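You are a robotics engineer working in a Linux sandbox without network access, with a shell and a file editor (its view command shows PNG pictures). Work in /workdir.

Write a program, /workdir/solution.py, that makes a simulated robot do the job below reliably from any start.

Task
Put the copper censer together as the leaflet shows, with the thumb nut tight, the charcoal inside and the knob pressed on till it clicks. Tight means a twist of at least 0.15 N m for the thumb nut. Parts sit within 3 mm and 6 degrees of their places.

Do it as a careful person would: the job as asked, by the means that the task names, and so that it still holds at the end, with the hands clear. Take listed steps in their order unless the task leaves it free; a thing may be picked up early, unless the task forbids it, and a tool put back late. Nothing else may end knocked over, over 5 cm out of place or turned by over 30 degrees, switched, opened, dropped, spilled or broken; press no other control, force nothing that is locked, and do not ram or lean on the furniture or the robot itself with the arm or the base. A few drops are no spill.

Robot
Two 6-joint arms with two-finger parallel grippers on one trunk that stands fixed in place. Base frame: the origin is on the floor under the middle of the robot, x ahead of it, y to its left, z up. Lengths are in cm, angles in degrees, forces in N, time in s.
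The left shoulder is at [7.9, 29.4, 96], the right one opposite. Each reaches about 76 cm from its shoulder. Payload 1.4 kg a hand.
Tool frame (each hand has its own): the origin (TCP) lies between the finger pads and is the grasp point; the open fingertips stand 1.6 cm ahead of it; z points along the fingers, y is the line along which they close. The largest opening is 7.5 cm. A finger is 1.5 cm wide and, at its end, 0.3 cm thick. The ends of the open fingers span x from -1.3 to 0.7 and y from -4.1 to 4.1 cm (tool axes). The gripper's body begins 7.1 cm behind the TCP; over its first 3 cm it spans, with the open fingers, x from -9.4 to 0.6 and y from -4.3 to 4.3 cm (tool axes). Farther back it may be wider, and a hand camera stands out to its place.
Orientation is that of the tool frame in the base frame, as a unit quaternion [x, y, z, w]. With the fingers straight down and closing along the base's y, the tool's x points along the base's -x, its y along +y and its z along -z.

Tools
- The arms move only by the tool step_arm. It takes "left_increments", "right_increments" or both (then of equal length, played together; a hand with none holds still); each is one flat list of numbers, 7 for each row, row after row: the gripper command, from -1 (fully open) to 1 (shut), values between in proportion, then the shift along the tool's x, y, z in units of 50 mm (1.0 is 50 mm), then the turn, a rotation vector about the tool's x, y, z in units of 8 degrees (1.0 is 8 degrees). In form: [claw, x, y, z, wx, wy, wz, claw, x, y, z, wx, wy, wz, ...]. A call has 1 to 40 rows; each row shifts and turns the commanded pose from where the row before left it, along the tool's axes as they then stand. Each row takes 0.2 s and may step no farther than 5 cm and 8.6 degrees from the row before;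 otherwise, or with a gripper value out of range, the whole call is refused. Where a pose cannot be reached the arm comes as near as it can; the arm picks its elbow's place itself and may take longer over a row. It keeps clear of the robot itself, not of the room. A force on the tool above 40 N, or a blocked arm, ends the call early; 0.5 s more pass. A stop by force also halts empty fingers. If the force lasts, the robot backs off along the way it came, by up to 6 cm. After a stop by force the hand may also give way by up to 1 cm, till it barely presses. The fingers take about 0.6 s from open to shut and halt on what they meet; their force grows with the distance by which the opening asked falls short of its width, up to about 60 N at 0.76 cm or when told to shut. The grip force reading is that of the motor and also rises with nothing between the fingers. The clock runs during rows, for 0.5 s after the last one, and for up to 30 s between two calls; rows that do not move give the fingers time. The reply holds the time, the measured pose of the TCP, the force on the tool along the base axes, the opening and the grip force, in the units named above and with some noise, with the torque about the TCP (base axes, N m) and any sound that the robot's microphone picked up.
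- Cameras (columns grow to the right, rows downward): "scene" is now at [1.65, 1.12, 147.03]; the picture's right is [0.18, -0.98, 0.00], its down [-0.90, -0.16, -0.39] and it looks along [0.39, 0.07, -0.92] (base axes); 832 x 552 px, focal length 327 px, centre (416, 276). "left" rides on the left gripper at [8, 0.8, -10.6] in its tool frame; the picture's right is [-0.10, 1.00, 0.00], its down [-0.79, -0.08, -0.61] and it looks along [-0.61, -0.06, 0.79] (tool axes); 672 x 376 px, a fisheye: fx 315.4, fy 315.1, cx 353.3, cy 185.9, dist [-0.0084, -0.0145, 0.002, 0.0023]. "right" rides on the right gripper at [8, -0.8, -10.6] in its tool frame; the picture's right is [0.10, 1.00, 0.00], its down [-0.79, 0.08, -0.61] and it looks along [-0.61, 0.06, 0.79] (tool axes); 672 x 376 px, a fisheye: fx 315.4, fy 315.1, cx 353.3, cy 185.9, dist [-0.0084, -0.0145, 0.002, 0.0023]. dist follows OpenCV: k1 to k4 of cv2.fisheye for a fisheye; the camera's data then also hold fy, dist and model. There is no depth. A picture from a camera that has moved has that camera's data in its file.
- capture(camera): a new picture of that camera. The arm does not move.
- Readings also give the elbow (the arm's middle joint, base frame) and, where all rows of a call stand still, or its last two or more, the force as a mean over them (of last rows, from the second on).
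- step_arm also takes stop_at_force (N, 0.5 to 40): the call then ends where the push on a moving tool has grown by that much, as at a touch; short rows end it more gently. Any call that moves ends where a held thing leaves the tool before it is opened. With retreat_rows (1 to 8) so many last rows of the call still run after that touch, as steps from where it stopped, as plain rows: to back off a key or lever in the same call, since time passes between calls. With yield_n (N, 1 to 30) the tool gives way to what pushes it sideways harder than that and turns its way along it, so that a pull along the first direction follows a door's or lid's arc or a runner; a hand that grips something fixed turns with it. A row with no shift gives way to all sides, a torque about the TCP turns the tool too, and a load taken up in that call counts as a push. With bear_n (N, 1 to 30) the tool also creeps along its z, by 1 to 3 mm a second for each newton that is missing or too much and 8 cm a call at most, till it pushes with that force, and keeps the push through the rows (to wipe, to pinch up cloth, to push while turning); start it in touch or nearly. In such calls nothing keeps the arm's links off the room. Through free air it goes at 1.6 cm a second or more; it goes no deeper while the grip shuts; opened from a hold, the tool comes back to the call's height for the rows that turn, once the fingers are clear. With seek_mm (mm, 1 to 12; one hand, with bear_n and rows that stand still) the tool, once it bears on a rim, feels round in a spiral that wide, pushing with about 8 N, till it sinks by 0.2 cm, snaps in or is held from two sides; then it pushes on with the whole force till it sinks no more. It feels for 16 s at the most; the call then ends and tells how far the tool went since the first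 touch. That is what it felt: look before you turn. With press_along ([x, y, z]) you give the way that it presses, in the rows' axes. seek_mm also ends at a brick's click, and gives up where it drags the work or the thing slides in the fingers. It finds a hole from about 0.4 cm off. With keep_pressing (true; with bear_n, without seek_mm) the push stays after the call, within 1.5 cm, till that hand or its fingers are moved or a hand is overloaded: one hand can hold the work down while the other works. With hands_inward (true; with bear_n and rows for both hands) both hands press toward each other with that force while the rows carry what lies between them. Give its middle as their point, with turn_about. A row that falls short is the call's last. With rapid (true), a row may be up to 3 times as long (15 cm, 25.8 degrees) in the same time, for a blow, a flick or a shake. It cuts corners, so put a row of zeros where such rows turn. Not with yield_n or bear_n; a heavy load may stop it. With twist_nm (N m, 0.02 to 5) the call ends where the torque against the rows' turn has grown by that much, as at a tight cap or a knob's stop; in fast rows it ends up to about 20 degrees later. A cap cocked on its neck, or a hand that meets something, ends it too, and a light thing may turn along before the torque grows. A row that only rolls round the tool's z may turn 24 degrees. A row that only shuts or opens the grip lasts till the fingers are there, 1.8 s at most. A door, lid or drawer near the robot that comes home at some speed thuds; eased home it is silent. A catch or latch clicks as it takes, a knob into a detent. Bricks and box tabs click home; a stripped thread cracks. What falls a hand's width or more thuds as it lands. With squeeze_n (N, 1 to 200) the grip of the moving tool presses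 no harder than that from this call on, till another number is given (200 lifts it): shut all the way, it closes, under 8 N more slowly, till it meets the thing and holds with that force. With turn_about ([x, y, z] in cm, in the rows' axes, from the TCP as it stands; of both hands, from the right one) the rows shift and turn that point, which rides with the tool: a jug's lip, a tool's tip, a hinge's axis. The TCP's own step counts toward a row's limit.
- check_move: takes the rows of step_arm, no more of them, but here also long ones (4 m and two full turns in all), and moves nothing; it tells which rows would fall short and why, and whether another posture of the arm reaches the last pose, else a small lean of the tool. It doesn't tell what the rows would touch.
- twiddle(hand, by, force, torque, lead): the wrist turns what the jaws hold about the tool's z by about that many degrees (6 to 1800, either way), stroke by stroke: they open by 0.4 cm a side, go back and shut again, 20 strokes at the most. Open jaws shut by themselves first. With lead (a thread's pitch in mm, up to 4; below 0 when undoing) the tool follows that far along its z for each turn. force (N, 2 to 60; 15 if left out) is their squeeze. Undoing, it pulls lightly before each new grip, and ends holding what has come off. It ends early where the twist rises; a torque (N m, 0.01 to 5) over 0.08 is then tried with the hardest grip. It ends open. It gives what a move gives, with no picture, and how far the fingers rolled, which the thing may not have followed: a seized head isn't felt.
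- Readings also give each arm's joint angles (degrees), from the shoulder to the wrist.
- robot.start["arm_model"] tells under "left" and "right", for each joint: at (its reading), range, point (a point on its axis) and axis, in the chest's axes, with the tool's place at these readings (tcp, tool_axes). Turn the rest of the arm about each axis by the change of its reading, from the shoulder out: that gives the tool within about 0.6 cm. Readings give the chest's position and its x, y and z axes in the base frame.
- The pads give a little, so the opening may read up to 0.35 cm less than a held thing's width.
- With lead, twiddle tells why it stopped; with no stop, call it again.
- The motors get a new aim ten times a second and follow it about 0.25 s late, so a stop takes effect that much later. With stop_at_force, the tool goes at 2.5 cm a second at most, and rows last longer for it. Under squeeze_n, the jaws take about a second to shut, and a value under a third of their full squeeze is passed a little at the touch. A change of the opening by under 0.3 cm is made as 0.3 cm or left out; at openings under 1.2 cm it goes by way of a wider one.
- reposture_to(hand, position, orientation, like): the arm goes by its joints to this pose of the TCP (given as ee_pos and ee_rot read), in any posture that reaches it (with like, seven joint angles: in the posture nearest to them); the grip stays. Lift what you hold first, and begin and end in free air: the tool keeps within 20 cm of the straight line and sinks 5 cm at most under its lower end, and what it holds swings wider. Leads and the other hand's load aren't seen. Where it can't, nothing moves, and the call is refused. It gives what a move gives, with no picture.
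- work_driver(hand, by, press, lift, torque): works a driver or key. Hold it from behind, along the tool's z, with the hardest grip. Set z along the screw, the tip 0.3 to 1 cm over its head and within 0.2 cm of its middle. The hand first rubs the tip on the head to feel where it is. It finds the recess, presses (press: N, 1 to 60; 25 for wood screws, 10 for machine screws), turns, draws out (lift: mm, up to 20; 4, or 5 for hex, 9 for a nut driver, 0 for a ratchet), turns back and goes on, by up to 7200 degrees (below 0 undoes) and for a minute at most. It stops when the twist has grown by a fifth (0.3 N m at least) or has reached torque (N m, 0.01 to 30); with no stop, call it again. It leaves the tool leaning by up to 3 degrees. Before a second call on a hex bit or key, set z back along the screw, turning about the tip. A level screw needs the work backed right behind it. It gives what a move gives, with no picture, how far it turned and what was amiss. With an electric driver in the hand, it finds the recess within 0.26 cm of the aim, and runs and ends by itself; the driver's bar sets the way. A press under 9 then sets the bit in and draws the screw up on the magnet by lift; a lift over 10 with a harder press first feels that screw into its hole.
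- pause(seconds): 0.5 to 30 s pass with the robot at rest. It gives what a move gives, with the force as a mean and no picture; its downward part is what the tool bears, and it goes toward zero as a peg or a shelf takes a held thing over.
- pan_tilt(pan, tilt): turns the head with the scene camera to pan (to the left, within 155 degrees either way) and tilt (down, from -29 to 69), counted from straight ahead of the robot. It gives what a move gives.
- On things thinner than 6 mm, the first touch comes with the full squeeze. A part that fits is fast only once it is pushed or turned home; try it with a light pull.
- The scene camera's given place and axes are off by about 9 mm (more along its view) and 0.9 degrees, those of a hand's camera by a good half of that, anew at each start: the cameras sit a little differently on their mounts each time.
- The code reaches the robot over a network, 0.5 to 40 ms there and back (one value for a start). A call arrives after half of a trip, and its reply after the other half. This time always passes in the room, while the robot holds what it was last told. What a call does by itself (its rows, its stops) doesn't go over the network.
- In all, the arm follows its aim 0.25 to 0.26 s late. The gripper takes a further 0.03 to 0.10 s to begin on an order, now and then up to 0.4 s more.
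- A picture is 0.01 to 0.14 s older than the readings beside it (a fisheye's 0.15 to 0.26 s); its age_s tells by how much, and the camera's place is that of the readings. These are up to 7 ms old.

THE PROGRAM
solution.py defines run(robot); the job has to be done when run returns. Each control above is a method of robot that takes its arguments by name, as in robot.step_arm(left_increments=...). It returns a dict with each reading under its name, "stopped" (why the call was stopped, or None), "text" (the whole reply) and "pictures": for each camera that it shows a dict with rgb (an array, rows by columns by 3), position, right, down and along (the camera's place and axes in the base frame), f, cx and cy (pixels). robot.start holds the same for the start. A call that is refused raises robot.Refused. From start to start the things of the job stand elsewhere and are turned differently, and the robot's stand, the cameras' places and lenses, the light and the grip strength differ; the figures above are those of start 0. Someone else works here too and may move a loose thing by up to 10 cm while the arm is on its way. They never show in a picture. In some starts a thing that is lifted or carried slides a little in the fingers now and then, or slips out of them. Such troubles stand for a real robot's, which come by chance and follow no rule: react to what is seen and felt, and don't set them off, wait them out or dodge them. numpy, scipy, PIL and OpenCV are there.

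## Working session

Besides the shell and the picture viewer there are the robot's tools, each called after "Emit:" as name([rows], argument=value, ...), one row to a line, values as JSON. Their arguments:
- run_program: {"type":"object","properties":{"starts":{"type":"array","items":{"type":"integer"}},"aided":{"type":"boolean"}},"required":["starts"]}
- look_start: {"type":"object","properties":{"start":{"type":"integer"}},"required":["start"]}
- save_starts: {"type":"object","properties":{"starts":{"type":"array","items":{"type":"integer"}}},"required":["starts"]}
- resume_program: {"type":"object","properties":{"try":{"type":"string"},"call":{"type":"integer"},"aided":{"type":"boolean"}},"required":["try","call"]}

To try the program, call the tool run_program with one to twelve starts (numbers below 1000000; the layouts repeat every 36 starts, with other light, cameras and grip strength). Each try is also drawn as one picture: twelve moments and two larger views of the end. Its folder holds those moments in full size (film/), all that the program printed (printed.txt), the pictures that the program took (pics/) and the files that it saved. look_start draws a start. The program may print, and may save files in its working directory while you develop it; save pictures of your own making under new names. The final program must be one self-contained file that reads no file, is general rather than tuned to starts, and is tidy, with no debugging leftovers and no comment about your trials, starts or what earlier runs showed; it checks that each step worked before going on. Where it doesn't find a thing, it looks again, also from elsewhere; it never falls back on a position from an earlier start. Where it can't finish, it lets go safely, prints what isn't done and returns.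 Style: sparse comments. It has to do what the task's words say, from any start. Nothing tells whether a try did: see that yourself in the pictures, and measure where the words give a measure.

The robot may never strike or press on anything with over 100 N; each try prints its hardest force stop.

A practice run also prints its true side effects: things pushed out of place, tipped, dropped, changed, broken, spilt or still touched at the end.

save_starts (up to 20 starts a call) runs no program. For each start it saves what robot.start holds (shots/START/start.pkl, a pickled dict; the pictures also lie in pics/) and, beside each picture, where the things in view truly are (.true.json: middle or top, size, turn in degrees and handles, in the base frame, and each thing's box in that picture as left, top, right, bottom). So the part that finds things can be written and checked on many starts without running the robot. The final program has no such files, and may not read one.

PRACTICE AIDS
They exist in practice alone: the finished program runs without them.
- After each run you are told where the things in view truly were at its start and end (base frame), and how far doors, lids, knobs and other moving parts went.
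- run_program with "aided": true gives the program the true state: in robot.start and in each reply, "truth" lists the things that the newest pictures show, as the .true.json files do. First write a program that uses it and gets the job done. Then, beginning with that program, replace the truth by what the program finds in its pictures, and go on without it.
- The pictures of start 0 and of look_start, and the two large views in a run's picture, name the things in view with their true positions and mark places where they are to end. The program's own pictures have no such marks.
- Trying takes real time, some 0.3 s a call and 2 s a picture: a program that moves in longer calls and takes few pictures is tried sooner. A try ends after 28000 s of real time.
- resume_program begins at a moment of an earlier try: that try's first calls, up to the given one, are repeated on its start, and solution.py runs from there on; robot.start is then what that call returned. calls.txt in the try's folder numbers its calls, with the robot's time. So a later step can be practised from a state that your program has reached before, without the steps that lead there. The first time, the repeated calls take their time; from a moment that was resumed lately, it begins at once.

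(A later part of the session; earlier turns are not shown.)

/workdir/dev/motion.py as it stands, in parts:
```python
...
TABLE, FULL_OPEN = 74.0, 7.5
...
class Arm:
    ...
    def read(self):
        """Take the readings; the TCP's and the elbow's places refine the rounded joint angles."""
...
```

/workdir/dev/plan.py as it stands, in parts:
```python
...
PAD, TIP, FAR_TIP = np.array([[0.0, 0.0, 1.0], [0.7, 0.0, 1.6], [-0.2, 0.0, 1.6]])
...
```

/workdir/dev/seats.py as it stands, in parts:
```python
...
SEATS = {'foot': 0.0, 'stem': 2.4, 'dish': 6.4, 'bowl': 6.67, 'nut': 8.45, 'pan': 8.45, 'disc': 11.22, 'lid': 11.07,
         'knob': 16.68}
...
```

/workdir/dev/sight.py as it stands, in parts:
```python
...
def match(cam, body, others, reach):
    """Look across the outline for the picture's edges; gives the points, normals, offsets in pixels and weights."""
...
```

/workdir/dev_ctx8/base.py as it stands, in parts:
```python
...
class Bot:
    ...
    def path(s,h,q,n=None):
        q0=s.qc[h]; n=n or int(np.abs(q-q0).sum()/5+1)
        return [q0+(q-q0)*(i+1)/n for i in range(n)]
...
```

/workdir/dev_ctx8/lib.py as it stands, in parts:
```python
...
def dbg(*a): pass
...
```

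View /workdir/pics/m1.png

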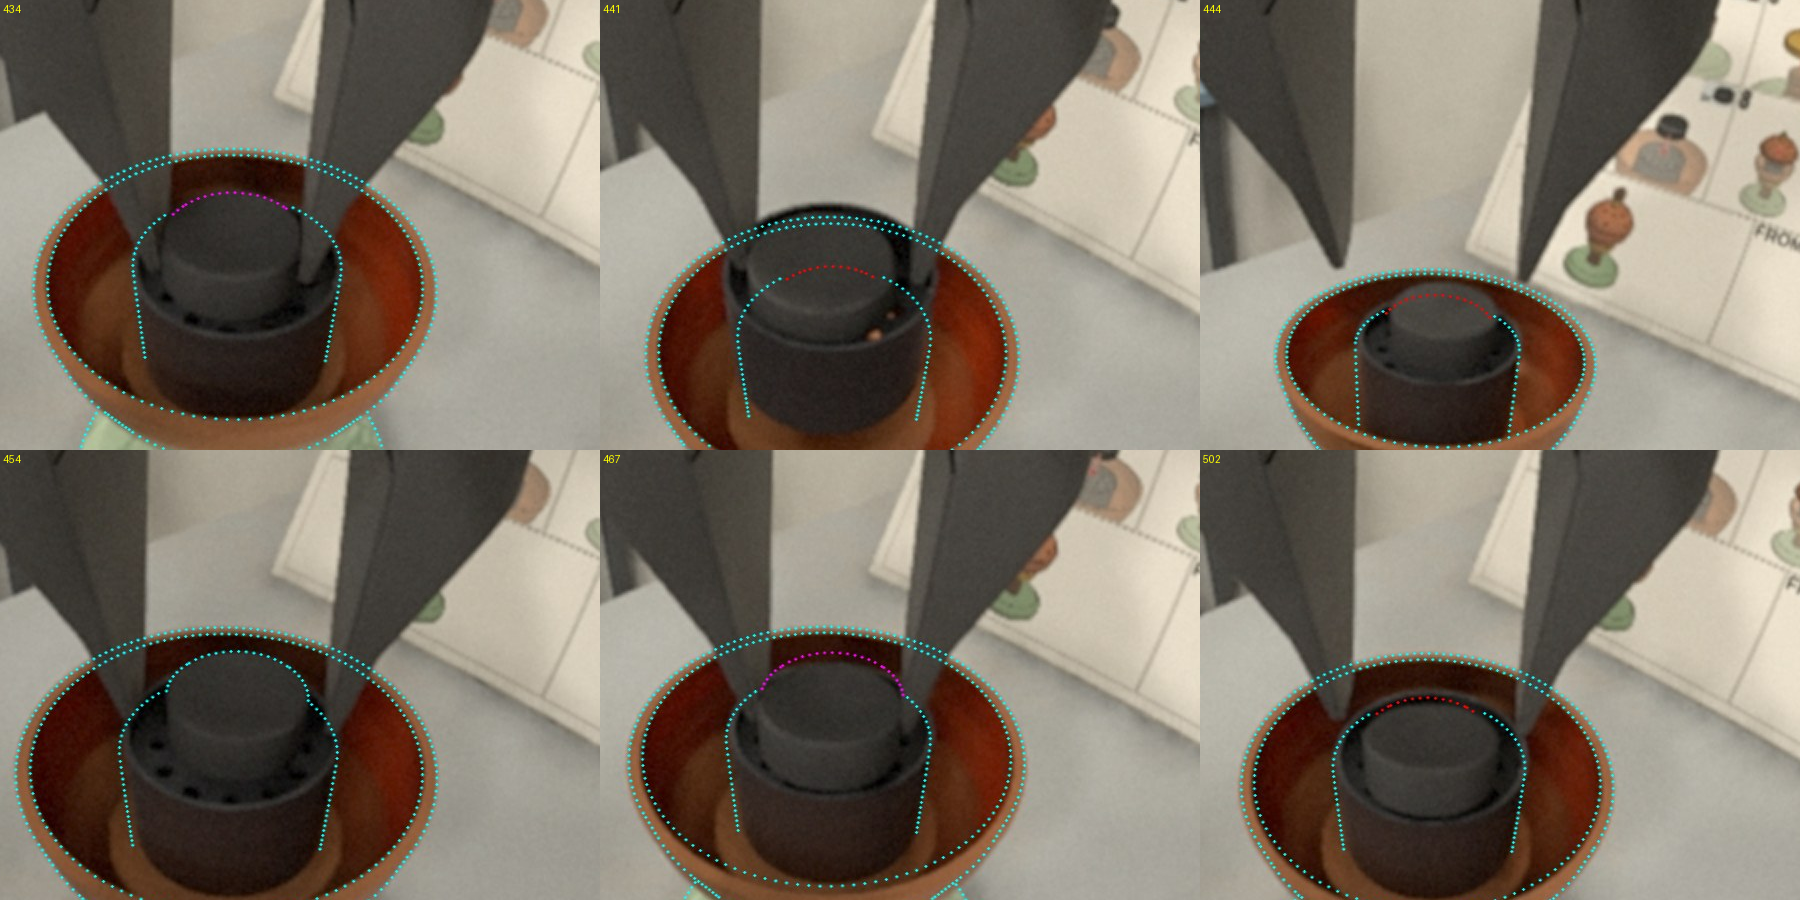

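```bash
cd /workdir; grep -nE "SET|SITS|PICK|RETRY|mark|share|STEP|==|width|still|found" runs/040_start269/dbg.txt | cut -c1-200 | sed -n '/fire pan in/,$p'
```

```text
587:300 STEP stand the fire pan in the bowl 40
588:300 PICK pan (15, 0, np.float64(12.194134072787701), np.float64(38.89993067936998), array([41.93, -1.03, 82.45]), 0) right
623:319    width 4.93 moved [ 0.08  0.01 -0.12]
655:334    SET [0. 0.] -> [0.02 0.06] gap 0.25 0.08 TRUE pan off [0. 0.] z 0.32 tilt 1 rel 90 base yaw -112
663:340    share 0.8103448275862069 [-0.08 -0.01 -0.01]
664:340    mark [0.1  0.08 0.  ] 0.9999652
665:340    SITS pan (array([ 0.02,  0.07, -0.01]), 0.0) TRUE pan off [0. 0.] z 0.01 tilt 0 rel 90 base yaw -112
666:340 STEP lay the charcoal on the pan 43
667:340 PICK disc (15, 0, np.float64(14.736161717420977), np.float64(39.106300047955436), array([42.06, -0.71, 85.22]), 0) right
688:351    width 3.19 moved [-0.22  0.01 -0.12]
719:367    SET [0. 0.] -> [-0.11 -0.06] gap 0.25 -0.29 TRUE disc off [-0.1 -0.1] z 0.04 tilt 3 rel 223 base yaw -112
731:375    SET [0.05 0.02] -> [-0.13 -0.05] gap 0.25 0.07 TRUE disc off [-0.1 -0.1] z 0.44 tilt 2 rel 223 base yaw -112
742:382    SET [0.1  0.04] -> [-0.03 -0.18] gap 0.25 -0.29 TRUE disc off [-0.1 -0.2] z 0.04 tilt 3 rel 223 base yaw -112
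751:387    SET [0.11 0.12] -> [0.08 0.23] gap 0.25 0.15 TRUE disc off [0.1 0.2] z 0.54 tilt 1 rel 223 base yaw -112
764:396    SET [0.08 0.03] -> [-0.05 -0.04] gap 0.25 -0.35 TRUE disc off [-0.1  0. ] z 0.04 tilt 1 rel 223 base yaw -112
772:402    share 0.7272727272727273 [-0.55  0.42  0.  ]
773:402    mark [-0.41  0.14  0.  ] 0.9269741
774:402    SITS disc (array([-0.41,  0.14,  0.  ]), 0.0) TRUE disc off [-0.4  0.1] z -0.06 tilt 0 rel 223 base yaw -112
780:405    share 0.8421052631578947 [-0.34  0.02 -0.  ]
781:405    mark [-0.42  0.18  0.  ] 0.84823495
782:405    SITS disc (array([-0.42,  0.18,  0.  ]), 0.0) TRUE disc off [-0.4  0.1] z -0.06 tilt 0 rel 223 base yaw -112
783:405 PICK disc (15, 0, np.float64(39.106300047955436), np.float64(39.106300047955436), array([42.06, -0.71, 85.22]), 0) right
803:416    width 3.18 moved [-0.06  0.09 -0.12]
826:429    SET [0. 0.] -> [0.08 0.11] gap 0.25 0.35 TRUE disc off [0.4 0. ] z 0.54 tilt 2 rel 222 base yaw -112
840:439    SET [-0.03 -0.05] -> [0.09 0.03] gap 0.25 0.32 TRUE disc off [0.3 0. ] z 0.54 tilt 2 rel 222 base yaw -112
849:447    share 0.0 [0. 0. 0.]
850:447    mark [0.2  0.08 0.  ] 0.57560813
851:447    SITS disc None TRUE disc off [0.3 0. ] z 0.34 tilt 12 rel 221 base yaw -112
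857:451    share 0.7714285714285715 [0.77 0.34 0.  ]
858:451    mark [0.85 0.49 0.  ] 0.64686316
859:451    SITS disc (array([0.85, 0.49, 0.  ]), 0.0) TRUE disc off [0.3 0. ] z 0.34 tilt 12 rel 221 base yaw -112
860:451 PICK disc (15, 0, np.float64(39.106300047955436), np.float64(39.106300047955436), array([42.06, -0.71, 85.22]), 0) right
881:463    width 3.3 moved [ 0.1  -0.02  0.08]
902:474    SET [0. 0.] -> [-0.02  0.02] gap 0.25 0.2 TRUE disc off [-1.  -0.8] z 0.64 tilt 3 rel 217 base yaw -112
910:480    share 0.8947368421052632 [0.17 0.04 0.  ]
911:480    mark [-0.31 -0.14  0.  ] 0.6301257
912:480    SITS disc (array([-0.31, -0.14,  0.  ]), 0.0) TRUE disc off [-0.6 -0.3] z 0.34 tilt 13 rel 218 base yaw -112
918:483    share 0.8666666666666667 [-0.54  0.02 -0.  ]
919:483    mark [-0.45 -0.07  0.  ] 0.66564256
920:483    SITS disc (array([-0.45, -0.07,  0.  ]), 0.0) TRUE disc off [-0.6 -0.3] z 0.34 tilt 13 rel 218 base yaw -112
921:483 PICK disc (15, 0, np.float64(39.106300047955436), np.float64(39.106300047955436), array([42.06, -0.71, 85.22]), 0) right
944:496    width 3.19 moved [-0.07 -0.12  0.03]
966:508    SET [0. 0.] -> [0.11 0.22] gap 0.25 -0.07 TRUE disc off [0.  0.1] z 0.54 tilt 12 rel 216 base yaw -112
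980:518    SET [-0.04 -0.09] -> [ 0.03 -0.03] gap 0.25 0.05 TRUE disc off [-0.1 -0.1] z 0.64 tilt 12 rel 216 base yaw -112
989:525    share 0.0 [0. 0. 0.]
990:525    mark [-0.1  -0.19  0.  ] 0.8583452
991:525    SITS disc (array([-0.1 , -0.19,  0.  ]), 0.0) TRUE disc off [-0.1 -0.1] z -0.06 tilt 0 rel 215 base yaw -112
997:528    share 0.9444444444444444 [-0.2  -0.14 -0.  ]
998:528    mark [-0.15 -0.1   0.  ] 0.88200706
999:528    SITS disc (array([-0.15, -0.1 ,  0.  ]), 0.0) TRUE disc off [-0.1 -0.1] z -0.06 tilt 0 rel 215 base yaw -112
1000:528 PICK disc (15, 0, np.float64(39.106300047955436), np.float64(39.106300047955436), array([42.06, -0.71, 85.22]), 0) right
1020:539    width 3.19 moved [ 0.09  0.13 -0.06]
1044:554    SET [0. 0.] -> [0.01 0.03] gap 0.25 0.35 TRUE disc off [0.2 0.3] z 0.54 tilt 1 rel 215 base yaw -112
1053:559    SET [-0.   -0.01] -> [-0.01 -0.  ] gap 0.25 0.34 TRUE disc off [0.2 0.3] z 0.54 tilt 3 rel 215 base yaw -112
1062:566    share 0.0 [0. 0. 0.]
1063:566    mark [0.1  0.18 0.  ] 0.5285047
1064:566    SITS disc None TRUE disc off [0.2 0.3] z 0.24 tilt 11 rel 215 base yaw -112
1070:570    share 0.9473684210526315 [ 0.62  0.7  -0.  ]
1071:570    mark [0.03 0.3  0.  ] 0.5718804
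1072:570    SITS disc None TRUE disc off [0.2 0.3] z 0.24 tilt 11 rel 215 base yaw -112
1073:570 RETRY the charcoal is not on the censer
1076:577    still foot 0.981648325920105
1077:577    still lid 0.9480564594268799
1078:577    still knob 0.9803654551506042
1079:577 found disc 0.56 [25.44 28.15 75.64] 90 [-17.    28.25]
1088:581 RETRY the charcoal is not where it was
1091:588    still foot 0.975702702999115
1092:588    still disc 0.6310661435127258
1093:588    still lid 0.9505861401557922
1094:588    still knob 0.9723265767097473
1095:588 found disc 0.55 [23.47 28.11 75.64] 90 [-17.77  27.89]
1102:591 RETRY the charcoal is not where it was
1105:598    still foot 0.9744735360145569
1106:598    still disc 0.815220057964325
1107:598    still lid 0.949800431728363
1108:598    still knob 0.974542498588562
1123:607 found disc 0.7 [38.28 40.89 75.64] 90 [-4.07 40.67]
1133:611 RETRY the charcoal is not where it was
1136:618    still foot 0.9730948805809021
1137:618    still disc 0.020377526059746742
1138:618    still lid 0.9530403017997742
1139:618    still knob 0.9885880947113037
1140:618 found disc 0.56 [23.47 28.11 75.64] 90 [-17.77  27.89]
1149:621 PICK disc (54, 0, 0, np.float64(-2.0169419435863554), array([43.02, 28.68, 74.  ]), -9) left
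1158:624 RETRY the charcoal is not where it was
1161:632    still foot 0.9728618860244751
1162:632    still disc 0.543847918510437
1163:632    still lid 0.957442045211792
1164:632    still knob 0.980615496635437
1171:638 found disc 0.68 [25.9   5.39 75.64] 90 [-16.54   5.49]
1181:641 PICK disc (-46, 0, 90, np.float64(-58.14437886818937), array([ 35.02, -15.32,  74.  ]), 9) right
1191:646 RETRY the charcoal is not where it was
1198:654    still foot 0.9844348430633545
1199:654    still disc 0.0
1200:654    still lid 0.9560238718986511
1201:654    still knob 0.9862533211708069
1216:663 found disc 0.63 [38.71 42.2  74.  ] 0 [-3.09 42.3 ]
1226:668 RETRY the charcoal is not where it was
1231:674 RETRY stopped in row 16 (left hand): the force on the tool passed its limit at 64 N (the readings are from after the stop); the commanded pose is now the measured one
1233:675 RETRY stopped in row 21 (left hand): the force on the tool passed its limit at 42 N (the readings are from after the stop); the commanded pose is now the measured one
1235:676 RETRY stopped in row 21 (left hand): the force on the tool passed its limit at 42 N (the readings are from after the stop); the commanded pose is now the measured one
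```

```bash
cd /workdir; cat dev/sight.py; cat dev/t29.py; cat dev/lib.py
```

```text
def ramp(x, a, b):
    return np.clip((x - a) / (b - a), 0, 1)


def table_colour(cam):
    """The grey of the table's middle, which the other colours are measured against."""
    grid = np.stack(np.meshgrid(np.arange(43, 55, 0.5), np.arange(-20, 20, 0.5), [TABLE]), -1).reshape(1, -1, 3)
    uv = cam.project(grid)
    px = sample(cv2.blur(cam.rgb, (3, 3)), uv)[cam.sees(uv)]
    px = px[px.mean(1) > 0.6 * np.percentile(px.mean(1), 75)]
    tint = np.log((px[:, 0] + px[:, 1] + 8) / (px[:, 2] + 4))
    return np.median(px[tint <= np.percentile(tint, 50)], 0)


def materials(cam, grey):
    """For each material, a map of how much each pixel looks like it."""
    c = np.log((cv2.GaussianBlur(cam.rgb, (0, 0), 0.7) + 4) / (grey + 4)).astype(np.float32)
    u, v, light = c[..., 0] - c[..., 1], c[..., 1] - c[..., 2], c[..., 1]
    yellow = ramp(v - 1.3 * u, 0.12, 0.32)
    red = ramp(u, 0.14, 0.22) * (1 - yellow)
    shiny = u + 0.25 * light
    smooth = cv2.GaussianBlur(np.dstack([u, v]), (0, 0), 1.0)
    return {'green': ramp(u, -0.035, -0.075) * ramp(v, 0.03, 0.09) * ramp(light, -1.1, -0.8),
            'brass': yellow * ramp(u, 0.0, 0.08),
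            'copper': red * ramp(shiny, 0.12, 0.24),
            'wood': red * ramp(shiny, 0.36, 0.22) * ramp(light, -0.25, -0.5),
            'black': ramp(light, -0.65, -0.9) * ramp(u, 0.2, 0.1),
            'light': light, 'red': u,
            'table': ramp(np.abs(smooth[..., 0]), 0.09, 0.05) * ramp(np.abs(smooth[..., 1]), 0.08, 0.05)
            * ramp(light, -0.8, -0.6) * ramp(light, 0.3, 0.2)}


def stuff_along(cam, stuff, pixels):
    out = np.zeros(pixels.shape[:2], np.float32)
    for material in set(stuff):
        out[stuff == material] = sample(cam.looks[material], pixels[stuff == material])
    return out


def stuff_across(cam, stuff, inner, outer):
    """How much both sides of an edge look like its material.

    Where shadow, sheen or mirrored copper spoil the colour of black and wooden parts, the other side is the measure."""
    (dark, light), (tint, red) = ([sample(cam.looks[key], side) for side in (inner, outer)] for key in ('light', 'red'))
    black, wood = (stuff == 'black')[:, None], (stuff == 'wood')[:, None]
    mirroring = black * ramp(dark, -1.2, -1.6) * ramp(tint, 0.6, 0.45) * ramp(red - tint, 0.08, 0.2)
    sheen = black * ramp(light - dark, 0.2, 0.4) * ramp(np.abs(tint), 0.1, 0.06)
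    sheen = (sheen + wood * ramp(tint - red, 0.08, 0.14) * ramp(tint, 0.3, 0.2)) * ramp(dark, -0.3, -0.5)
    alike = np.where(black, ramp(light - dark, 0.4, 0.15), 1)
    inside = np.maximum(stuff_along(cam, stuff, inner), np.maximum(mirroring, sheen))
    return inside, stuff_along(cam, stuff, outer) * alike


def search(cam, bodies, reach, others=(), scales=(1.0,)):
    """Slide the bodies' outline over the picture, up to `reach` cm; gives the best score and the shift in space."""
    uv, normal, stuff, core = [], [], [], []
    for body in bodies:
        _, at, out, material, crease = body.outline(cam, [b for b in [*bodies, *others] if b is not body])
        uv, normal, stuff = [*uv, *at[~crease]], [*normal, *out[~crease]], [*stuff, *material[~crease]]
        core += list((at[~crease] + cam.project(body.middle())) / 2)
    if len(uv) < 12:
        return None, np.zeros(3)
    uv, normal, stuff, core = (np.array(v)[::1 + len(uv) // 90] for v in (uv, normal, stuff, core))
    middle = np.mean([body.middle() for body in bodies], 0)
    far, centre = np.linalg.norm(middle - cam.at), cam.project(middle)
    pixel = far / cam.f[0]
    band = np.clip(0.14 * max(body.shape.radius for body in bodies) / pixel, 1.5, 4)
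    n = min(int(reach / pixel / (0.6 * band)) + 1, 60)
    steps = np.arange(-n, n + 1) * 0.6 * band
    shifts = np.stack(np.meshgrid(steps, steps), -1).reshape(1, -1, 2)
    best = (-1.0, None, None)
    for scale in scales:
        at, deep = (centre + (p - centre) * scale for p in (uv, core))
        inner, outer = stuff_across(cam, stuff, *((at + side * band * normal)[:, None] + shifts for side in (-1, 1)))
        within = stuff_along(cam, stuff, deep[:, None] + shifts)
        shown = 1 - sample(cam.hidden, at[:, None] + shifts)
        share = 0.25 * (len(bodies) == 1 and bodies[0].shape.solid)
        score = (shown * ((1 - share) * inner + share * within - outer)).sum(0)
        score /= np.maximum(shown.sum(0), 0.45 * len(at))
        if score.max() > best[0]:
            best = (float(score.max()), shifts[0, score.argmax()], scale)
    score, shift, scale = best
    return score, cam.at + cam.rays(centre + shift) * far / scale - middle


def match(cam, body, others, reach):
    """Look across the outline for the picture's edges; gives the points, normals, offsets in pixels and weights."""
    X, uv, normal, stuff, crease = body.outline(cam, others)
    keep = sample(cam.hidden, uv[None])[0] < 0.5 if len(X) else slice(None)
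    X, uv, normal, stuff, crease = X[keep], uv[keep], normal[keep], stuff[keep], crease[keep]
    if not len(X):
        return X, normal, np.zeros(0), np.zeros(0), crease
    s = np.arange(-reach - 3, reach + 3.1, 0.5)
    line = uv[:, None] + s[:, None] * normal[:, None]
    beside = normal[:, None, ::-1] * [1, -1]
    colour = sum(sample(cam.rgb, line + k * beside) for k in (-1, 0, 1)) / 3
    change = colour[:, 8:-4] - colour[:, 4:-8]
    slope = np.linalg.norm(colour[:, 2:] - colour[:, :-2], axis=2)
    slope = cv2.GaussianBlur(slope, (5, 1), 1.0)
    inside, outside = stuff_across(cam, stuff, line[:, 1:-11], line[:, 11:-1])
    fits = np.where(crease[:, None], inside * ramp(-change.sum(2) / (colour[:, 4:-8].sum(2) + 20), 0.03, 0.3),
                    np.clip(inside - outside, 0, 1))
    mid = slope[:, 5:-5]
    peak = (mid >= slope[:, 4:-6]) & (mid > slope[:, 6:-4])
    merit = peak * fits * np.sqrt(mid) * np.exp(-0.5 * (s[6:-6] / reach) ** 2)
    rows, k = np.arange(len(X)), merit.argmax(1)
    a, b, c = (slope[rows, k + 5 + i] for i in (-1, 0, 1))
    offset = s[k + 6] + 0.25 * (a - c) / np.minimum(a - 2 * b + c, -1e-6)
    weight = (merit[rows, k] > 0) * ramp(fits[rows, k], 0.15, 0.6) * ramp(b, 2, 9)
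    return X, normal, np.where(weight > 0, offset, 0), weight, crease


def pull(cam, X, normal):
    """How many pixels each edge point moves along its normal for each cm that it moves in space."""
    uv = cam.project(X)
    return np.stack([((cam.project(X + 1e-3 * e) - uv) * normal).sum(1) * 1e3 for e in np.eye(3)], 1)


def on_edges(offset, weight, crease):
    """How many points of an outline lie on an edge of the picture."""
    return ((weight > 0.05) & (np.abs(offset) < 1.0) & ~crease).sum()


def evidence(cam, body, others, reach):
    """The edges found for a body: points, pulls, offsets, weights for a fit, and the share that fits."""
    X, normal, offset, weight, crease = match(cam, body, others, reach)
    share = on_edges(offset, weight, crease) / max((~crease).sum(), 15)
    weight = weight / (1 + (offset / (0.25 * reach)) ** 2) ** 2
    return X, pull(cam, X, normal), offset, weight / 0.4 ** 2 / (1 + weight.sum() / 50), share


def fit_body(cam, body, others, loose, tilt, reaches=(6, 4, 3, 2, 2)):
    """Fit a body's place and axis to the picture, within about `loose` cm and `tilt` degrees of where it is."""
    prior = np.diag(1 / np.r_[np.ones(3) * loose, np.ones(3) * np.radians(tilt)] ** 2)
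    middle, x = body.middle(), np.zeros(6)
    for reach in (*reaches, 0):
        fitted = body.moved(turn(x[3:]), middle + x[:3] - turn(x[3:]) @ middle)
        if reach:
            X, G, offset, weight, share = evidence(cam, fitted, others, reach)
            J = np.c_[G, np.cross(X - middle - x[:3], G)]
            x += np.linalg.solve(J.T @ (J * weight[:, None]) + prior, J.T @ (weight * offset) - prior @ x)
    return fitted, share


def find_mark(cam, part):
    """The level shift at which the picture best shows a black part's round mark, and how clearly."""
    height, radius, sign, reach = part.shape.mark
    steps = np.arange(-reach, reach, 0.025)
    shifts = np.stack(np.meshgrid(steps, steps, [0]), -1).reshape(-1, 1, 3)
    shifts = shifts[np.linalg.norm(shifts[:, 0], axis=1) < reach]
    blue = np.log(cv2.GaussianBlur(cam.rgb[..., 2], (0, 0), 0.7) + 4)
    centres, around = part.point(height) + shifts, ring(48) @ part.axes().T
    circles = [cam.project(centres + around * (radius + band)) for band in (-0.09, 0.09)]
    shown = 1 - sample(cam.hidden, circles[1])
    contrast = (shown * np.tanh(4 * sign * (sample(blue, circles[0]) - sample(blue, circles[1])))).sum(1)
    contrast /= np.maximum(shown.sum(1), 24)
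    best = contrast > contrast.max() - 0.01
    return np.median(shifts[best, 0], 0), contrast.max()


def inner_edges(cam, body):
    """How clearly the picture has edges along the circles inside a body's outline, more than just beside them."""
    image, scores = np.log(cv2.GaussianBlur(cam.rgb, (0, 0), 0.7) + 12), [0.0]
    for r, z in np.unique(body.shape.b[body.shape.b[:, 0] > 0.1], axis=0):
        X = body.point(z) + ring(48) @ body.axes().T * r
        uv = cam.project(X)
        normal = unit(np.roll(uv, 1, 0) - np.roll(uv, -1, 0))[:, ::-1] * [1, -1]
        line = uv[:, None] + np.arange(-4.5, 4.6, 1.5)[:, None] * normal[:, None]
        shown = body.hit(cam.at, unit(X - cam.at))[0] > np.linalg.norm(X - cam.at, axis=1) - 0.12
        shown &= (sample(cam.hidden, line) < 0.5).all(1) & cam.sees(uv)
        if r > 0.5:
            shown &= np.isfinite(body.hit(cam.at, cam.rays(line[:, [0, -1]]).reshape(-1, 3))[0]).reshape(-1, 2).all(1)
        colour = sample(image, line)
        steps = np.linalg.norm(colour[:, 2:] - colour[:, :-2], axis=2)
        scores.append((shown * np.tanh(8 * (steps[:, 2] - (steps[:, 0] + steps[:, 4]) / 2))).mean())
    return sum(scores)
exec(open('/workdir/dev/lib.py').read())
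import re
rows={}
for run in sorted(os.path.basename(r) for pat in sys.argv[1:] for r in glob.glob(f'/workdir/runs/{pat}_*')):
    log=pickle.load(open(f'/workdir/runs/{run}/log.pkl','rb')); last=None
    for ln in open(f'/workdir/runs/{run}/dbg.txt'):
        m=re.match(r'(\d+) +SITS (pan|disc|lid) \(array\(\[(.*?)\]',ln)
        if not m: continue
        n=int(m[1]); l=log[n-1]; T={t['name'].split()[-1]:t for t in l['reply'].get('truth',[])}
        if m[2] not in T or 'foot' not in T: continue
        est=np.array([float(v) for v in m[3].split(',')])[:2]
        base=np.mean([T[k]['centre'][:2] for k in ('foot','bowl','stem','dish','nut') if k in T],0)
        tr=T[m[2]]['centre'][:2]-base; R=l['look']['Rt']; a=unit(np.array([R[1,1],-R[0,1]])); W=np.array([a,[-a[1],a[0]]])
        second=last is not None and n-last<8; last=n
        rows.setdefault((m[2],second),[]).append((run[-3:],n,*(W@(est-tr)),*(W@tr),np.degrees(np.arcsin(R[:2,2]@a))))
for k,v in sorted(rows.items()):
    A=np.array([x[2:] for x in v]); print(k,len(v),'err mean',A[:,:2].mean(0),'sd',A[:,:2].std(0),'true mean',A[:,2:4].mean(0),'sd',A[:,2:4].std(0))
    print('   big:',[(x[0],x[1],round(float(x[2]),2),round(float(x[3]),2),round(x[6])) for x in v if np.hypot(x[2],x[3])>.15])
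import os, sys, json, glob, pickle
from PIL import Image
for _f in ('motion','vision','shapes','sight','fingers','survey','seats','bench','plan'):
    if os.path.exists(f'/workdir/dev/{_f}.py'): exec(compile(open(f'/workdir/dev/{_f}.py').read(), _f+'.py', 'exec'))
np.set_printoptions(precision=2, suppress=True, linewidth=170)
def shot(f):
    s=json.load(open(f[:-4]+'.json')); s['rgb']=np.array(Image.open(f).convert('RGB')); return s
def truth_of(st):
    th={}
    for c in ['scene','left','right']:
        for t in json.load(open(f'/workdir/shots/{st%36}/pics/000_{c}.true.json'))['things']: th[t['name'].split()[-1]]=t
    return {k:np.r_[t['centre'][:2],74.] for k,t in th.items() if k!='leaflet'}
def zoom(cam,bodies,size=330,pad=8,rot=True,gamma=.7,pts=None,box=None):
    O=[b.outline(cam,[o for o in bodies if o is not b]) for b in bodies]
    uv=np.vstack([o[1] for o in O]+[np.zeros((0,2))])
    if box is None:
        if not len(uv): return np.zeros((size,size,3),np.uint8)
        c=(uv.min(0)+uv.max(0))/2; h=(uv.max(0)-uv.min(0)).max()/2+pad
    else: c,h=np.array(box[:2]),box[2]
    s=size/2/h*(-1 if rot and cam.dist is not None else 1)
    M=np.array([[s,0,size/2-s*c[0]],[0,s,size/2-s*c[1]]])
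    im=(255*(np.clip(cv2.warpAffine(cam.rgb,M,(size,size),flags=cv2.INTER_CUBIC),0,255)/255)**gamma).astype(np.uint8)
    for P,col in ((uv,(0,255,255)),(pts,(255,0,0))):
        if P is not None:
            for p in P@M[:,:2].T+M[:,2]: cv2.circle(im,tuple(int(v*16) for v in p),14,col,-1,cv2.LINE_AA,4)
    return im
def sheet(ims,cols,out='/workdir/pics/m1.png'):
    ims=list(ims)
    while len(ims)%cols: ims.append(np.zeros_like(ims[0]))
    Image.fromarray(np.vstack([np.hstack(ims[i:i+cols]) for i in range(0,len(ims),cols)])).save(out)
def label(im,t): cv2.putText(im,t,(3,13),0,.45,(255,255,0),1,cv2.LINE_AA); return im
def shots(run):
    log=pickle.load(open(f'/workdir/runs/{run}/log.pkl','rb'))
    fs=sorted((f for f in glob.glob(f'/workdir/runs/{run}/pics/*.png') if '/000_' not in f),key=lambda f:int(f.split('/')[-1].split('_')[0]))
    L=[l for l in log if isinstance(l,dict) and l['control']=='capture']
    assert len(fs)==len(L),(len(fs),len(L))
    for f,l in zip(fs,L):
        l['file']=f; l['cam']=l['args']['camera']
        l['T']={t['name'].split()[-1]:np.r_[t['centre'][:2],t['foot_top_z'][0]] for t in l['reply'].get('truth',[]) if t['name']!='leaflet'}
    return L
CAL=[f'008_start{i}' for i in (3,7,10,17,25,31)]
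def prep(f,grey=None):
    cam=Camera(shot(f)); cam.grey=table_colour(cam) if grey is None else grey
    cam.looks=materials(cam,cam.grey); cam.hidden=np.zeros(cam.rgb.shape[:2],np.float32); return cam
def trust(offset, weight, reach): return weight / (1 + (offset / (0.22 * reach)) ** 2) ** 2
def camfit(cam,B,sched=(8,6,4,3,2,2)):
    '''true camera pose from bodies at their true places'''
    for reach in sched:
        H=np.diag([1/9]*3+[1/.1**2]*3); g=np.zeros(6); n=0;ss=0
        for b in B:
            X,nr,off,w,_=match(cam,b,[o for o in B if o is not b],reach)
            if len(X)<5: continue
            G=pull(cam,X,nr); J=-np.c_[G,np.cross(X-cam.at,G)]; w=trust(off,w,reach)
            H+=J.T@(J*w[:,None]); g+=J.T@(w*off); n+=w.sum(); ss+=(w*off**2).sum()
        d=np.linalg.solve(H,g); cam.at=cam.at+d[:3]; cam.R=turn(d[3:])@cam.R
    return n,(ss/max(n,1))**.5,np.sqrt(np.diag(np.linalg.inv(H)))*.5
def camstart(cam,B):
    P=[];U=[];W=[]
    for b in B:
        m=b.point(b.shape.height/2); far=np.linalg.norm(m-cam.at)
        if not cam.sees(cam.project(m),10): continue
        sc,nb=search(cam,b,.6+.1*far,scales=(.93,1,1.07))
        if sc>.5: P.append(m);U.append(cam.project(nb.point(b.shape.height/2)));W.append(sc)
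    if not P: return 0
    from scipy.optimize import least_squares
    at,R=cam.at.copy(),cam.R.copy(); P=np.array(P);U=np.array(U)
    def f(x):
        cam.at=at+x[:3]; cam.R=turn(x[3:])@R
        return np.r_[(cam.project(P)-U).ravel()/2,x[:3]/1.0,x[3:]/.06]
    f(least_squares(f,np.zeros(6),loss='soft_l1').x); return len(P)
def dbg(*a): pass
def dbg_look(*a): pass
def replay(run):
    """logged looks of a run: (entry, cam, standing parts, held body, truth)"""
    log=pickle.load(open(f'/workdir/runs/{run}/log.pkl','rb'))
    fs=sorted((f for f in glob.glob(f'/workdir/runs/{run}/pics/*.png') if '/000_' not in f),key=lambda f:int(f.split('/')[-1].split('_')[0]))
    L=[l for l in log if l and l['control']=='capture']
    assert len(fs)==len(L),(len(fs),len(L))
    for f,l in zip(fs,L): l['file']=f; l['T']={t['name'].split()[-1]:t for t in l['reply'].get('truth',[])}
    return L
def load_look(l):
    k=l['look']; cam=prep(l['file'],k['grey']); cam.at,cam.R=k['at'],k['R']
    cam.hidden=finger_mask(cam,k['p'],k['Rt'],k['w'])
    P={}
    for n,(at,up) in k['bodies'].items(): P[n]=Part(n,at); P[n].up=up
    return cam,P,(Body(SHAPES[k['load']],*k['held']) if k['load'] else None)
```

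```bash
cd /workdir; cat > dev/t31.py <<'E'
exec(open('/workdir/dev/lib.py').read())
import re
for run in sorted(os.path.basename(r) for pat in sys.argv[1:] for r in glob.glob(f'/workdir/runs/{pat}_*')):
    log=pickle.load(open(f'/workdir/runs/{run}/log.pkl','rb'))
    def T(n):
        while n>0 and not log[n-1]['reply'].get('truth'): n-=1
        return {t['name'].split()[-1]:t for t in log[n-1]['reply']['truth']}
    def off(n,k):
        t=T(n)
        return np.subtract(t[k]['centre'][:2],t['bowl']['centre'][:2]) if k in t and 'bowl' in t else None
    last=None; nset=0
    for ln in open(f'/workdir/runs/{run}/dbg.txt'):
        m=re.match(r'(\d+) +SET .* gap (\S+) (\S+) TRUE disc off \[(.*?)\] z (\S+)',ln)
        if m: last=m; nset+=1
        m2=re.match(r'(\d+) +SITS disc',ln)
        if m2 and last:
            n=int(last[1]); k=log[n-1]['look']; tip=(k['p']+k['Rt']@TIP)[2]-TABLE-SEATS['disc']; bot=k['held'][0][2]-TABLE-SEATS['disc']
            print(run[-3:],n,'sets',nset,'gap',last[2],'above',last[3],'truez',last[5],'tip est %.2f'%tip,'tip-bot %.2f'%(tip-bot),'| disc',off(n,'disc'),'->',off(int(m2[1]),'disc'),'pan',off(n,'pan'),'->',off(int(m2[1]),'pan'))
            last=None; nset=0
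E
python3 dev/t31.py 037 040
```

```text
248 403 sets 4 gap 0.25 above -0.32 truez 0.04 tip est 0.62 tip-bot 0.69 | disc [-0.1  0. ] -> [-0.1  0. ] pan [-0.1 -0.1] -> [-0.1 -0.1]
249 463 sets 2 gap 0.25 above 0.04 truez 0.34 tip est 0.81 tip-bot 0.51 | disc [0.1 0. ] -> [0.2 0.1] pan [0.1 0. ] -> [0.1 0. ]
249 503 sets 2 gap 0.25 above -0.3 truez -0.06 tip est 0.42 tip-bot 0.47 | disc [-0.1 -0.1] -> [-0.1 -0.1] pan [0.1 0. ] -> [0.1 0. ]
250 409 sets 1 gap 0.25 above -0.06 truez 0.24 tip est 0.87 tip-bot 0.69 | disc [0. 0.] -> [0. 0.] pan [-0.1  0. ] -> [-0.1  0. ]
251 347 sets 1 gap 0.25 above -0.14 truez 0.14 tip est 0.69 tip-bot 0.58 | disc [0. 0.] -> [0. 0.] pan [0. 0.] -> [0. 0.]
252 427 sets 2 gap 0.25 above 0.05 truez 0.34 tip est 1.03 tip-bot 0.72 | disc [0. 0.] -> [0. 0.] pan [0.  0.1] -> [0.  0.1]
253 406 sets 3 gap 0.25 above -0.02 truez 0.34 tip est 0.70 tip-bot 0.47 | disc [-0.1  0. ] -> [-0.1  0. ] pan [0. 0.] -> [0. 0.]
254 380 sets 1 gap 0.25 above -0.26 truez 0.14 tip est 0.50 tip-bot 0.51 | disc [0. 0.] -> [-0.1  0. ] pan [ 0.  -0.1] -> [-0.1  0.1]
255 409 sets 2 gap 0.25 above -0.1 truez 0.24 tip est 0.83 tip-bot 0.68 | disc [0.1 0. ] -> [0.1 0. ] pan [0.1 0.1] -> [0.1 0.1]
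256 451 sets 4 gap 0.39 above -0.1 truez 0.34 tip est 0.57 tip-bot 0.27 | disc [0. 0.] -> [0. 0.] pan [0.  0.1] -> [0.  0.1]
258 494 sets 2 gap 0.25 above -0.14 truez 0.14 tip est 0.67 tip-bot 0.56 | disc [0. 0.] -> [0. 0.] pan [0. 0.] -> [0. 0.]
259 555 sets 3 gap 0.3 above -0.11 truez 0.24 tip est 0.55 tip-bot 0.36 | disc [-0.2  0. ] -> [-0.3  0.1] pan [-0.1  0. ] -> [-0.2  0.2]
259 599 sets 2 gap 0.25 above -0.18 truez 0.14 tip est 0.77 tip-bot 0.70 | disc [0. 0.] -> [0. 0.] pan [-0.2  0.2] -> [-0.2  0.2]
260 434 sets 1 gap 0.25 above -0.23 truez 0.14 tip est 0.55 tip-bot 0.52 | disc [-0.2 -0.1] -> [-0.6 -0.2] pan [-0.1 -0.2] -> [-0.1  0. ]
260 495 sets 4 gap 0.25 above 0.28 truez 0.54 tip est 1.19 tip-bot 0.66 | disc [-0.4 -0.4] -> [-0.2 -0.3] pan [0.3 0.1] -> [0.3 0.1]
261 546 sets 2 gap 0.25 above -0.09 truez 0.24 tip est 0.74 tip-bot 0.58 | disc [-0.1  0.1] -> [-0.1  0.1] pan [-0.1  0. ] -> [-0.1  0. ]
262 437 sets 3 gap 0.25 above -0.23 truez 0.04 tip est 1.06 tip-bot 1.04 | disc [0.2 0. ] -> [0.1 0. ] pan [0.1 0. ] -> [0.1 0. ]
264 382 sets 1 gap 0.25 above -0.23 truez 0.04 tip est 0.53 tip-bot 0.50 | disc [ 0.  -0.1] -> [0. 0.] pan [0.1 0. ] -> [0.1 0. ]
265 453 sets 2 gap 0.25 above -0.06 truez 0.24 tip est 0.92 tip-bot 0.73 | disc [-0.1  0.1] -> [-0.1  0. ] pan [-0.1  0.1] -> [-0.1  0.1]
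266 444 sets 2 gap 0.25 above 0.06 truez 0.34 tip est 1.20 tip-bot 0.90 | disc [0. 0.] -> [0. 0.] pan [0. 0.] -> [0. 0.]
267 394 sets 1 gap 0.25 above -0.21 truez 0.04 tip est 0.61 tip-bot 0.58 | disc [0. 0.] -> [0. 0.] pan [ 0.  -0.1] -> [ 0.  -0.1]
268 444 sets 4 gap 0.25 above 0.1 truez 0.34 tip est 0.97 tip-bot 0.61 | disc [-0.1  0. ] -> [0. 0.] pan [0. 0.] -> [0. 0.]
269 396 sets 5 gap 0.25 above -0.35 truez 0.04 tip est 0.41 tip-bot 0.51 | disc [-0.1  0. ] -> [-0.4  0.1] pan [0. 0.] -> [-0.3  0.2]
269 439 sets 2 gap 0.25 above 0.32 truez 0.54 tip est 0.99 tip-bot 0.43 | disc [0.3 0. ] -> [0.3 0. ] pan [-0.3  0.2] -> [-0.3  0.2]
269 474 sets 1 gap 0.25 above 0.2 truez 0.64 tip est 1.08 tip-bot 0.63 | disc [-1.  -0.8] -> [-0.6 -0.3] pan [-0.2  0.1] -> [-0.2  0.1]
269 518 sets 2 gap 0.25 above 0.05 truez 0.64 tip est 0.88 tip-bot 0.58 | disc [-0.1 -0.1] -> [-0.1 -0.1] pan [-0.3  0.1] -> [-0.3  0.1]
269 559 sets 2 gap 0.25 above 0.34 truez 0.54 tip est 1.07 tip-bot 0.48 | disc [0.2 0.3] -> [0.2 0.3] pan [-0.3  0.1] -> [-0.3  0. ]
270 499 sets 1 gap 0.25 above -0.14 truez 0.14 tip est 0.71 tip-bot 0.60 | disc [ 0.  -0.1] -> [ 0.  -0.1] pan [-0.1 -0.1] -> [-0.1 -0.1]
271 375 sets 2 gap 0.25 above -0.12 truez 0.04 tip est 0.89 tip-bot 0.75 | disc [-0.1 -0.1] -> [-0.1 -0.1] pan [-0.1 -0.1] -> [-0.1 -0.1]
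```

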